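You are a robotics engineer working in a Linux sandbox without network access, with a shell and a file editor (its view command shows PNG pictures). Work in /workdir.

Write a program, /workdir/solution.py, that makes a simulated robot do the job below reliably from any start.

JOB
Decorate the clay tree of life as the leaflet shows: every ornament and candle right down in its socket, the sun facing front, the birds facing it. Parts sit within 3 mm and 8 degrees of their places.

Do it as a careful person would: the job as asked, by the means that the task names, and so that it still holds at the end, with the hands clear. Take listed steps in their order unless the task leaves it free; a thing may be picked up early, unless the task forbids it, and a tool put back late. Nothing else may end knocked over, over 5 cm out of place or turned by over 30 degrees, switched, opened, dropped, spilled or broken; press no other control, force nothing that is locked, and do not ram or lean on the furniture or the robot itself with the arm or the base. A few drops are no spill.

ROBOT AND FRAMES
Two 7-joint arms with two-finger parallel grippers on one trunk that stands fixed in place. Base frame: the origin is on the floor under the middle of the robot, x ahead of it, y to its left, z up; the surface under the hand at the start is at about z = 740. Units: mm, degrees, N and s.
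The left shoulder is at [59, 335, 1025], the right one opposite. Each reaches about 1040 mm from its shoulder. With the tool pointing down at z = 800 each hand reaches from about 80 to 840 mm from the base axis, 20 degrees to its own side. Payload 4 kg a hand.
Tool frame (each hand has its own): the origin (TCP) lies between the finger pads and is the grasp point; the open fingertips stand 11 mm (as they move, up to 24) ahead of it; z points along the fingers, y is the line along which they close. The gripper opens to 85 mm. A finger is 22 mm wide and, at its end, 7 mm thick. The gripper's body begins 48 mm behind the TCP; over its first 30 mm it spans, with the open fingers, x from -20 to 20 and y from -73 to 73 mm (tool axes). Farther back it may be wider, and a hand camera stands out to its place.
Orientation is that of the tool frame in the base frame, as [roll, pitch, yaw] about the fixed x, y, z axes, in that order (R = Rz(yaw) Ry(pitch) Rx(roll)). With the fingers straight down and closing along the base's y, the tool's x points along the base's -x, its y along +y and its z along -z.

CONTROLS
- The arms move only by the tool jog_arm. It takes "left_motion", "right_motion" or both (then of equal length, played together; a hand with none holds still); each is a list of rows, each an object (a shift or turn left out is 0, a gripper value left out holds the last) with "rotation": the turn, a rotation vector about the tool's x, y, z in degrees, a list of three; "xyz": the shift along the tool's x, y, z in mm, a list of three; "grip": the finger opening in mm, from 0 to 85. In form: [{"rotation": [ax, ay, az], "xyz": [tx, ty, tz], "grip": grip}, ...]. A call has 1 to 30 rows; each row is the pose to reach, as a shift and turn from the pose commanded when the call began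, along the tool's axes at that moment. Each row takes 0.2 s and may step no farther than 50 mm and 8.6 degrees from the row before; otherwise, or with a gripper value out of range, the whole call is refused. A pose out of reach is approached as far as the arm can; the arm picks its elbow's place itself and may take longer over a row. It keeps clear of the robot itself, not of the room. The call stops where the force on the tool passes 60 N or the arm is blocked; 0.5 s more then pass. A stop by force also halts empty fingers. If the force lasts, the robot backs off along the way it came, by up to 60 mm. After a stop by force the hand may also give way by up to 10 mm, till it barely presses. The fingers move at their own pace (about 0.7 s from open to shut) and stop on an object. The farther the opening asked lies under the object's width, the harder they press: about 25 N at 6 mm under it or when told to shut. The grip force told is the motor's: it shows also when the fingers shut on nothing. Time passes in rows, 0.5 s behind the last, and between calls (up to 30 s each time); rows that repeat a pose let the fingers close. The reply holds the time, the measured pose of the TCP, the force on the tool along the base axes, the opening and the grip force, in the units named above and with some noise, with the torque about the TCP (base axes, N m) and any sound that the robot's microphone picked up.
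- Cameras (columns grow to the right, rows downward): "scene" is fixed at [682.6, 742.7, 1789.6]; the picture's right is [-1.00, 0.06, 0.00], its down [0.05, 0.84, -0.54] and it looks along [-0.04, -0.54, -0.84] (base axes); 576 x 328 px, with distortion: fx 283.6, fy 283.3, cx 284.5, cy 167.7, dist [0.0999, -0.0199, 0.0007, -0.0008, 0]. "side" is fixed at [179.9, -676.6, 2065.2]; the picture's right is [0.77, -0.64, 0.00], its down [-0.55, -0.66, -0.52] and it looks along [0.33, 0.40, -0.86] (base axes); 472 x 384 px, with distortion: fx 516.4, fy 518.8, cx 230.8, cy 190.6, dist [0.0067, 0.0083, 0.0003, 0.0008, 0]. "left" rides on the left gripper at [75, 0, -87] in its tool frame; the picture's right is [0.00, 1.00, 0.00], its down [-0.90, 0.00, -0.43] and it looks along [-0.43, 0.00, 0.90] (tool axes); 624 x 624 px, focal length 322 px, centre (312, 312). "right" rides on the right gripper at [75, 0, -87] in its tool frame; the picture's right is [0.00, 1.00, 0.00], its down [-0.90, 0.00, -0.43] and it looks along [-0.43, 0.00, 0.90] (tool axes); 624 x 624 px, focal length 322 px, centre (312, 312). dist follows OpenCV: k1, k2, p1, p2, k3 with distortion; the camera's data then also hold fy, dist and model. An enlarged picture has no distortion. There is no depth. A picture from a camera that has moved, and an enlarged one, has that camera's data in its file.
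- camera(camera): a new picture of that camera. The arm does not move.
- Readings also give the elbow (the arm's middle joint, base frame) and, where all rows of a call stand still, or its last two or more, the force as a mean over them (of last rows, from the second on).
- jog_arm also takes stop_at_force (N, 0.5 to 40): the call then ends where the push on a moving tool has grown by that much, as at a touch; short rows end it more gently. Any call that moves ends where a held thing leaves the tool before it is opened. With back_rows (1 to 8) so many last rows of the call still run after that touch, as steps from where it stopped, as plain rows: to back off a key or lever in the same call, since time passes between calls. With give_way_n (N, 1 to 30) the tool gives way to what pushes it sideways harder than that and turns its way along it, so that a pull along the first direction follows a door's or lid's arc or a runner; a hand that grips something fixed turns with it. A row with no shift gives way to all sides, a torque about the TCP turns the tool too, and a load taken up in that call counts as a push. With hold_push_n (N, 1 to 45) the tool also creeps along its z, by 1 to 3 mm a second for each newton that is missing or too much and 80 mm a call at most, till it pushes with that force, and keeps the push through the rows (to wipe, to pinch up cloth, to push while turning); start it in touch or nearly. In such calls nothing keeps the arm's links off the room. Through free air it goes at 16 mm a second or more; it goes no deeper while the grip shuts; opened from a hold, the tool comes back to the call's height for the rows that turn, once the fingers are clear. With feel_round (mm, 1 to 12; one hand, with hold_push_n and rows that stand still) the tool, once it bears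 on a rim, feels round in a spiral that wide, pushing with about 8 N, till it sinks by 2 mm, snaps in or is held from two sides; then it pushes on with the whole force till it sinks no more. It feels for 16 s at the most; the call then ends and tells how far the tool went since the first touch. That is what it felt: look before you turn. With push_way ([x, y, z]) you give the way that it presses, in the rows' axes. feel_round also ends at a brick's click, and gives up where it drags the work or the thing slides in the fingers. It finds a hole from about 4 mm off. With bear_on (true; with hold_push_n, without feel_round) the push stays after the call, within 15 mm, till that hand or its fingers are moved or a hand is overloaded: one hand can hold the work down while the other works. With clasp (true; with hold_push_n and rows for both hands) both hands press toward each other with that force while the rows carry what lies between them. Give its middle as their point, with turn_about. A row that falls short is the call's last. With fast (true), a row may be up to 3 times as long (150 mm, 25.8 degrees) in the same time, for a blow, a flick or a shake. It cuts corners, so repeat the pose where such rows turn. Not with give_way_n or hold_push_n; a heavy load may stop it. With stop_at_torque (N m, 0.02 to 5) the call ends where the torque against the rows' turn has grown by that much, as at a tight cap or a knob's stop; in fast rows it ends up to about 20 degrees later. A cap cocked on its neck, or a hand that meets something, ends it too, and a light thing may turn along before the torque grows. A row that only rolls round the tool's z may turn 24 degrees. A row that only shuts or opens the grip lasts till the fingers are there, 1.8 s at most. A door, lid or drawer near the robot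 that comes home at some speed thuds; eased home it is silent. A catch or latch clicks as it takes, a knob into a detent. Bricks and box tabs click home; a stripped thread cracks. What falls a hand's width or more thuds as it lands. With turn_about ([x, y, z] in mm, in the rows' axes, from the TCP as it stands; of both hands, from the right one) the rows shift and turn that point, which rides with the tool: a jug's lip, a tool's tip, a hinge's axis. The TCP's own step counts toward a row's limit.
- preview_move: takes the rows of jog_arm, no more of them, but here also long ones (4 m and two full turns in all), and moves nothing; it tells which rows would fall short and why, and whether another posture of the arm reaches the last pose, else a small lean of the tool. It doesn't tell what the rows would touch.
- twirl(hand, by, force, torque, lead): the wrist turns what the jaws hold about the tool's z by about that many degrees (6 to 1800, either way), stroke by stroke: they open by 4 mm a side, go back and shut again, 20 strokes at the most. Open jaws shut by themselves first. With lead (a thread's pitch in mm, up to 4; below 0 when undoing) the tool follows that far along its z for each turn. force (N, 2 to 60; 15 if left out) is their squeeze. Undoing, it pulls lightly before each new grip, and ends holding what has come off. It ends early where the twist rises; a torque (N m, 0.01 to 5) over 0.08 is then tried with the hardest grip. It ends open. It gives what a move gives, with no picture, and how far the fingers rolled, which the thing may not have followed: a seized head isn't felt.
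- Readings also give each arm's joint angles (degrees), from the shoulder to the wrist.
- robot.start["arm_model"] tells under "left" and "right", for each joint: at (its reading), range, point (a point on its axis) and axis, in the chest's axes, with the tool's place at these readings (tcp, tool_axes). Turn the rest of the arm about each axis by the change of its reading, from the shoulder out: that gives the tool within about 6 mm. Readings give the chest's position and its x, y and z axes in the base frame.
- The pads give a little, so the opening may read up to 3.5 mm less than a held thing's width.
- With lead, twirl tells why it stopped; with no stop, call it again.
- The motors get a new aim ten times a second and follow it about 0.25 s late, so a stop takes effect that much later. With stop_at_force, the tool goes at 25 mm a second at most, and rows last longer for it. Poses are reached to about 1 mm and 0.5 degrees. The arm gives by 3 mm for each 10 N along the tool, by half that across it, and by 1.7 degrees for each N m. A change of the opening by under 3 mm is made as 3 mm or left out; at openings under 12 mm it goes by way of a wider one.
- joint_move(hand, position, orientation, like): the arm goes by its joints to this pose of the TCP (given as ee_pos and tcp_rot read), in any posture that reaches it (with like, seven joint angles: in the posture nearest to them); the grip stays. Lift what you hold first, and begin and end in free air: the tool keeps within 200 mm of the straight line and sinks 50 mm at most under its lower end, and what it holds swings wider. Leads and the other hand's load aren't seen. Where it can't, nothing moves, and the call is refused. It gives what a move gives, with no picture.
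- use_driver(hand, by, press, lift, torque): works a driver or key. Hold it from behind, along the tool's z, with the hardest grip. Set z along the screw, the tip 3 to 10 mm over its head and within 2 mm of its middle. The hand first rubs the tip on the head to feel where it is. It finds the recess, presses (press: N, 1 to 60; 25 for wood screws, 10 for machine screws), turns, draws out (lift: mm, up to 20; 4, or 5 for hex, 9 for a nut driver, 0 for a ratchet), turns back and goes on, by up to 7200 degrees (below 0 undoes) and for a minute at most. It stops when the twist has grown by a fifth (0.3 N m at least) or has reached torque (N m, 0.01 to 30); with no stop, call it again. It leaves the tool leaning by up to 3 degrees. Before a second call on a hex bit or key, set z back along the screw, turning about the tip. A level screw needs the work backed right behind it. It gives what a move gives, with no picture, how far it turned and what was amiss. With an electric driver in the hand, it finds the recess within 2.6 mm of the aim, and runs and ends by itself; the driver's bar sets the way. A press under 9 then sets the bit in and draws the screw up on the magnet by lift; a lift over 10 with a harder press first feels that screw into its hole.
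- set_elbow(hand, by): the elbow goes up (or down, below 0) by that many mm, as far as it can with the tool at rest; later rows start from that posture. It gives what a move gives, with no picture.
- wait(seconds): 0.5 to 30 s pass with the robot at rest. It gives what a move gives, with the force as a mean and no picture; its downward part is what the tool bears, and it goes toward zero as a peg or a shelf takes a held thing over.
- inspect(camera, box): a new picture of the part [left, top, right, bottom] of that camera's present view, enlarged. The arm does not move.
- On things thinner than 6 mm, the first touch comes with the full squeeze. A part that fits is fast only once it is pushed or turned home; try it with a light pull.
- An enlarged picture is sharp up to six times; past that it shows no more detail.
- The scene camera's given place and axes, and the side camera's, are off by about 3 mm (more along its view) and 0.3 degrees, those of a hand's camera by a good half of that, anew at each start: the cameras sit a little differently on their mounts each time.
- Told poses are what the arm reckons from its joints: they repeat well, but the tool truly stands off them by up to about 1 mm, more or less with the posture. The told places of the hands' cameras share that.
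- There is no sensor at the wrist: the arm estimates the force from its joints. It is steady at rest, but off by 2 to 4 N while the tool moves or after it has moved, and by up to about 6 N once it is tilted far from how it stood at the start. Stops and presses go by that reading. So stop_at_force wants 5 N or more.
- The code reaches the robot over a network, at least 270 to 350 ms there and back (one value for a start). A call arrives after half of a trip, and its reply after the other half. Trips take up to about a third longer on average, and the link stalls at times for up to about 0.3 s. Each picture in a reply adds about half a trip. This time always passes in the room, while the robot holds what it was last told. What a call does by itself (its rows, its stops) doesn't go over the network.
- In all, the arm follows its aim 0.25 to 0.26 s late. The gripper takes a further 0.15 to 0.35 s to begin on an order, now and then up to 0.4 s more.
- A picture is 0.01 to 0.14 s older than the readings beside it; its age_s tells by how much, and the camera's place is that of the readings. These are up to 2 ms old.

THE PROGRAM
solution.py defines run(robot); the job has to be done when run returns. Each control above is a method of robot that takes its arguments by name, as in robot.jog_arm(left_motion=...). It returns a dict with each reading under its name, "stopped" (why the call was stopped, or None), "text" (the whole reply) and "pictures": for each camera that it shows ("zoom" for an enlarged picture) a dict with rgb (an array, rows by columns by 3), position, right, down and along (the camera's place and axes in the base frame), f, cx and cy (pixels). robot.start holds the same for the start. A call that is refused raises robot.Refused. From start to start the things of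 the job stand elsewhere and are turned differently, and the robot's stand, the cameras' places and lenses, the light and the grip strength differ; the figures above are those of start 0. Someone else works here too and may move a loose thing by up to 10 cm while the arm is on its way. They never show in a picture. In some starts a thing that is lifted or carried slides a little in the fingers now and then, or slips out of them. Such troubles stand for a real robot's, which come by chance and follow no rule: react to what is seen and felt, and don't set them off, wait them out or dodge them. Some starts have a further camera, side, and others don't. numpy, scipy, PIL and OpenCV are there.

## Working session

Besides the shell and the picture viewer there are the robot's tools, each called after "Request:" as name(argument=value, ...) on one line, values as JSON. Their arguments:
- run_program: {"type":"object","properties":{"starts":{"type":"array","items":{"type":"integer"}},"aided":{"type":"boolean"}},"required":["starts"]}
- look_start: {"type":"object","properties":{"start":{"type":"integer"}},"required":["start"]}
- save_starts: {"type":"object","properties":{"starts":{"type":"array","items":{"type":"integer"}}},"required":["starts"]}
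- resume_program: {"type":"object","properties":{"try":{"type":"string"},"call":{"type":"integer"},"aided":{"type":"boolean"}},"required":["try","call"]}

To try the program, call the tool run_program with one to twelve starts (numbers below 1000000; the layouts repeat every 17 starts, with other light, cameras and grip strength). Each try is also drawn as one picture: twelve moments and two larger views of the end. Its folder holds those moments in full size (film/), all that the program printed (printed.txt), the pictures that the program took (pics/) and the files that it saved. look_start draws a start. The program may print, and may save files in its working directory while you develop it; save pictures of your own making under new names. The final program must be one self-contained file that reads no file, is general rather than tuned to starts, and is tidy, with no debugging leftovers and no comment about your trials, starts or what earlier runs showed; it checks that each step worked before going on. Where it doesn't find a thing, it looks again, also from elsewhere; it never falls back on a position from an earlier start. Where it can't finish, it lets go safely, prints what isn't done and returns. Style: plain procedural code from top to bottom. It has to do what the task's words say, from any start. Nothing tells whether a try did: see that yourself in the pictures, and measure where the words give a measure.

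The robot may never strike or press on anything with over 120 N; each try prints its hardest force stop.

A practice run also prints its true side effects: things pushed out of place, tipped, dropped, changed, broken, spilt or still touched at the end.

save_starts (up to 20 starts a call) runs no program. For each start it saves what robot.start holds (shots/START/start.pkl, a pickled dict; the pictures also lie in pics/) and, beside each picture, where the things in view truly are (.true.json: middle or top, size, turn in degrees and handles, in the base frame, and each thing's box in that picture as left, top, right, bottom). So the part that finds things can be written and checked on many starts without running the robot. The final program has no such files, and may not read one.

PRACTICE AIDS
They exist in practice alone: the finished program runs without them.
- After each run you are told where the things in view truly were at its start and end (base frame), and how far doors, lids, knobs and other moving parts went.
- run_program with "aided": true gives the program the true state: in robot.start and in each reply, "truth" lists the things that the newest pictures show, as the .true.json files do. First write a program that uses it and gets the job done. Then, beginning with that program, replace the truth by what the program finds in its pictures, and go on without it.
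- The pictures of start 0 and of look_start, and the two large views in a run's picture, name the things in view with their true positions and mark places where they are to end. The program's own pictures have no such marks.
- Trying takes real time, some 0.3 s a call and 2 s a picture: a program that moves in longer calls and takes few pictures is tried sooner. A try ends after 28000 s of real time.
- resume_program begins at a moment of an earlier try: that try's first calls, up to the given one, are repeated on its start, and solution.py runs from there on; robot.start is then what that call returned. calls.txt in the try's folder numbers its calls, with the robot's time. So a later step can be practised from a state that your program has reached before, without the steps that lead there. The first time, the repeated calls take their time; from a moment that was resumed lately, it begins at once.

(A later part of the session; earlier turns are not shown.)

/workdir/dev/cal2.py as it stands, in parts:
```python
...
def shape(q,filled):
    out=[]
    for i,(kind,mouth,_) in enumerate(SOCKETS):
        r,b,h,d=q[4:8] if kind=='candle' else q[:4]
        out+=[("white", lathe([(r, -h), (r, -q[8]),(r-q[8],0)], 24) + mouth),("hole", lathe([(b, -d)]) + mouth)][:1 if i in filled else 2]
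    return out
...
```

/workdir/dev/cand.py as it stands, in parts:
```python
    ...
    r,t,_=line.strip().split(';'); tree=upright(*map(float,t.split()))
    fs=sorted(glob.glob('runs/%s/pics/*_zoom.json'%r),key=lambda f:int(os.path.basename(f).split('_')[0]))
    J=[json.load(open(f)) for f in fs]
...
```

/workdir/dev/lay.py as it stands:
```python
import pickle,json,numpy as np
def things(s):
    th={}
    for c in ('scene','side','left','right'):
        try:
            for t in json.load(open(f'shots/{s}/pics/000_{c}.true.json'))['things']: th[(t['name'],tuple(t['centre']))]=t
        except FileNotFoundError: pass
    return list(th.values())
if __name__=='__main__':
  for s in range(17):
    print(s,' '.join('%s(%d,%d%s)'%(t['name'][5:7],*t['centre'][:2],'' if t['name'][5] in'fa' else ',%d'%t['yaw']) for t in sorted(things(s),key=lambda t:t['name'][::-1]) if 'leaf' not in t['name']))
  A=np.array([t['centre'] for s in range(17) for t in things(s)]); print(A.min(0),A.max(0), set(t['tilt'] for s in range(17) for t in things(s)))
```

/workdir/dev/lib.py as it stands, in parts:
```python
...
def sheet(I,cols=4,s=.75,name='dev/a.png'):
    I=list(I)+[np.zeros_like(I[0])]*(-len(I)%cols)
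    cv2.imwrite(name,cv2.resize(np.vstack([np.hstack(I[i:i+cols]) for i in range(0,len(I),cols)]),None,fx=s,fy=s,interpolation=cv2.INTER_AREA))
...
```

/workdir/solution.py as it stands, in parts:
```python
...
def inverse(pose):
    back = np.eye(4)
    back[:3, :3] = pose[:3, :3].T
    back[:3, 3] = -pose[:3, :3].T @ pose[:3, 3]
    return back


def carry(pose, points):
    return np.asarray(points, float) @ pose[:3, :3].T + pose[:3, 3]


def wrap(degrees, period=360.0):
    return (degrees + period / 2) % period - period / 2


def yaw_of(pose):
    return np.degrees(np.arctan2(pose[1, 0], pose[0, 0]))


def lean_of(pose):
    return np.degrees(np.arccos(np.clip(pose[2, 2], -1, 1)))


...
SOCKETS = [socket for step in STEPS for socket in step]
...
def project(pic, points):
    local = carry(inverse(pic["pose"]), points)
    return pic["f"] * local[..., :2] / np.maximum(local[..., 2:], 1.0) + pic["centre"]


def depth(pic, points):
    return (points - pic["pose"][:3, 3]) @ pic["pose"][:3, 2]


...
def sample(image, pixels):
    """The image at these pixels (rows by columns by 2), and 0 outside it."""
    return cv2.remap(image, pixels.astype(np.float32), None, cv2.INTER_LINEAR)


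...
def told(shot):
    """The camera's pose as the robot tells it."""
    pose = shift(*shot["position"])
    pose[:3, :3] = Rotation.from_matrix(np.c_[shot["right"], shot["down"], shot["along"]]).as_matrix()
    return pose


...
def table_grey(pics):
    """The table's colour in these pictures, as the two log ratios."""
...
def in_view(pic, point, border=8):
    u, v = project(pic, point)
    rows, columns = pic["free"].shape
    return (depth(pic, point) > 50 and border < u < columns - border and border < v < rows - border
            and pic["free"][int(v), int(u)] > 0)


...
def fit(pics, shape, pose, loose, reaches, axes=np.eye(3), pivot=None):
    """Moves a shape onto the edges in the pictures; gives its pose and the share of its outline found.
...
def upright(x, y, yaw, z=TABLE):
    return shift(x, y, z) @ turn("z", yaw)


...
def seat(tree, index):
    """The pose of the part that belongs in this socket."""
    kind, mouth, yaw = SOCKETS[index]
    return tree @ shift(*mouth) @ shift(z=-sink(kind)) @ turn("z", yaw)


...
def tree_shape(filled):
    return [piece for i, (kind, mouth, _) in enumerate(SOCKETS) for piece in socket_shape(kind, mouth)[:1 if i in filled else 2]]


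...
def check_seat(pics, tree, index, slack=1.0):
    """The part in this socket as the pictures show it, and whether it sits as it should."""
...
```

View /workdir/dev/b.png

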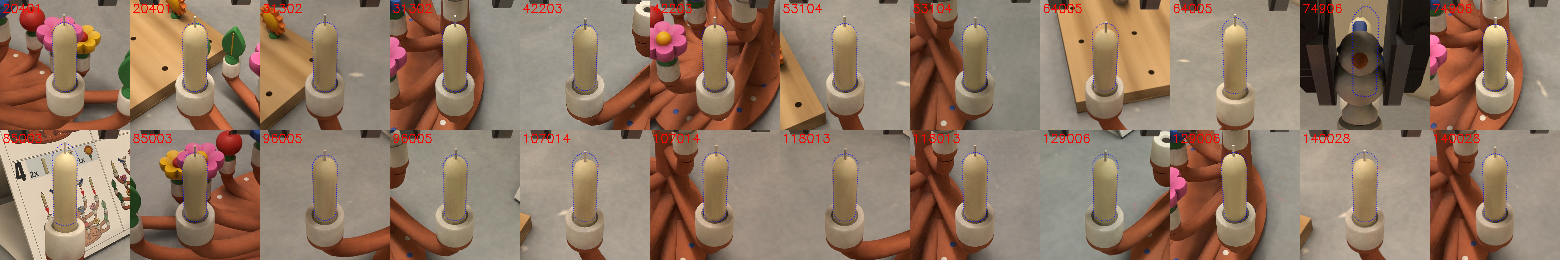

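View /workdir/dev/c.png

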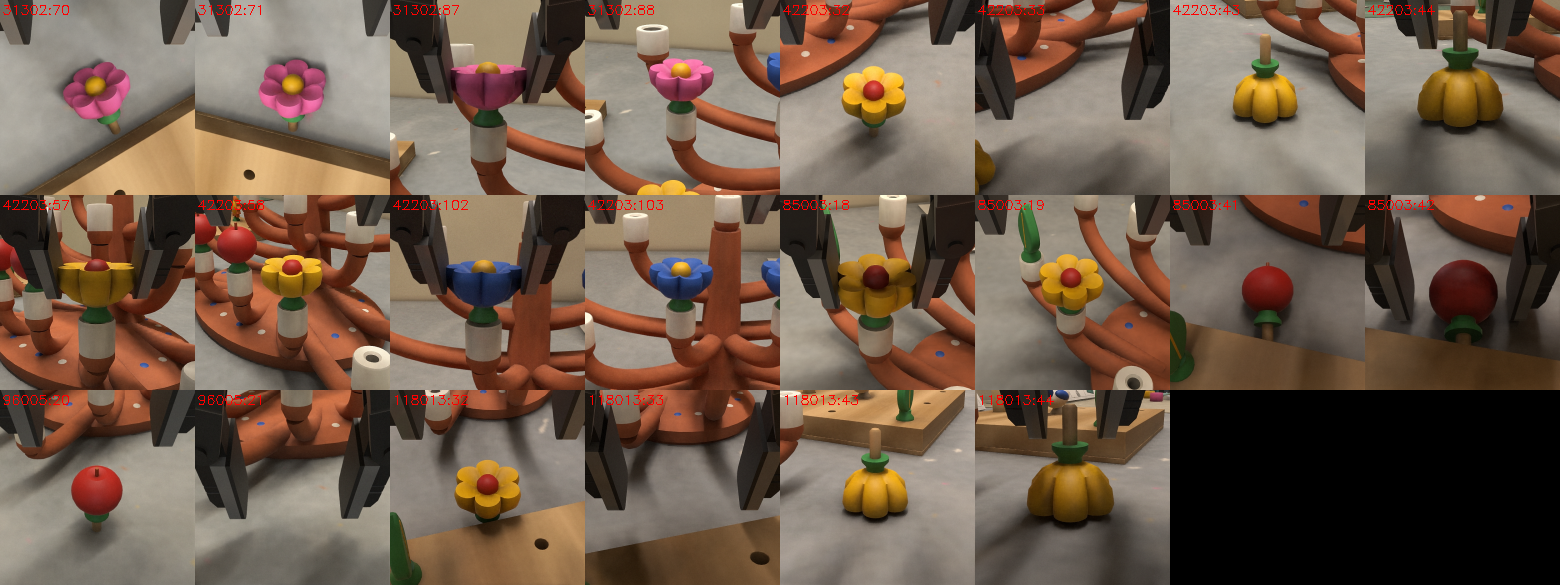

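```bash
cd /workdir && cat > dev/q12.py <<'E'
from lib import *
import json,os
def pics_of(r):
    fs=sorted(glob.glob('runs/%s/pics/*_zoom.json'%r),key=lambda f:int(os.path.basename(f).split('_')[0]))
    def load(k):
        j=json.load(open(fs[k])); rgb=cv2.imread(fs[k][:-4]+'png')[:,:,::-1].astype(np.float32); pose=told(j)
        return {'rgb':rgb,'pose':pose,'f':j['f'],'centre':np.array([j['cx'],j['cy']])-.5,'maps':{},'blinds':[],'free':np.ones(rgb.shape[:2],np.float32),'tool':pose,'opening':0,'grey':(0,0)}
    return load,len(fs)
load,n=pics_of('024_start74906'); tree=upright(637,-2,-144); P=carry(seat(tree,15),(0,0,30)); I=[]
for k in list(range(80,92))+list(range(n-8,n)):
    p=load(k)
    if in_view(p,P,40) and (k>=n-8 or np.linalg.norm(project(p,P)-312)<60):
        c=project(p,P); rr=50*p['f']/depth(p,P); t=np.linspace(-rr,rr,170)
        im=sample(p['rgb'],np.dstack(np.meshgrid(c[0]-t,c[1]-t)))[:,:,::-1].astype(np.uint8).copy(); cv2.putText(im,str(k),(2,14),0,.5,(0,0,255),1); I.append(im)
sheet(I[-8:],8,1)
for r,k,T in (('024_start31302',88,(635,125,-90)),('024_start42203',58,(535,125,-90)),('024_start42203',103,(535,125,-90)),('025_start85003',19,(681,-93,-165))):
    load,n=pics_of(r); p=load(k); p['grey']=table_grey([load(q) for q in range(8) if np.sign(load(q)['pose'][1,3])==np.sign(p['pose'][1,3])][:3]); tree=upright(*T)
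    i=min((i for i in range(17) if 'flower' in SOCKETS[i][0]),key=lambda i:np.linalg.norm(project(p,carry(seat(tree,i),(0,0,25)))-312))
    near,_=fit([p],tree_shape({i}),tree,(3,3,2,.15,.15,.5),(4,2.5,1.5,1),pivot=SOCKETS[i][1])
    part,good=check_seat([p],near,i); off=inverse(seat(near,i))@part['pose']
    print(r,SOCKETS[i][0],'dz %.1f lean %.1f turn %.1f'%(off[2,3],lean_of(off),wrap(yaw_of(off),60)))
E
python3 dev/q12.py; md5sum solution.py runs/02[45]_*/solution.py | cut -c1-32 | sort | uniq -c
```

```text
024_start31302 pink flower dz -0.2 lean 0.3 turn -22.9
024_start42203 yellow flower dz -0.1 lean 0.2 turn -13.9
024_start42203 blue flower dz -0.2 lean 0.5 turn 24.5
025_start85003 yellow flower dz 0.3 lean 0.3 turn 10.2
     13 7fcf59ff313aa645ed0ba4a7c2c46c76
```

View /workdir/dev/a.png

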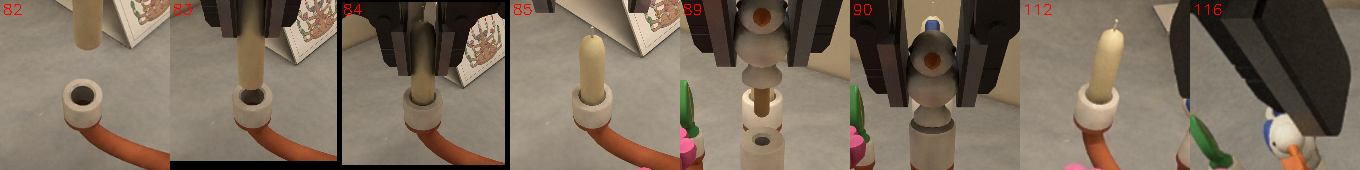

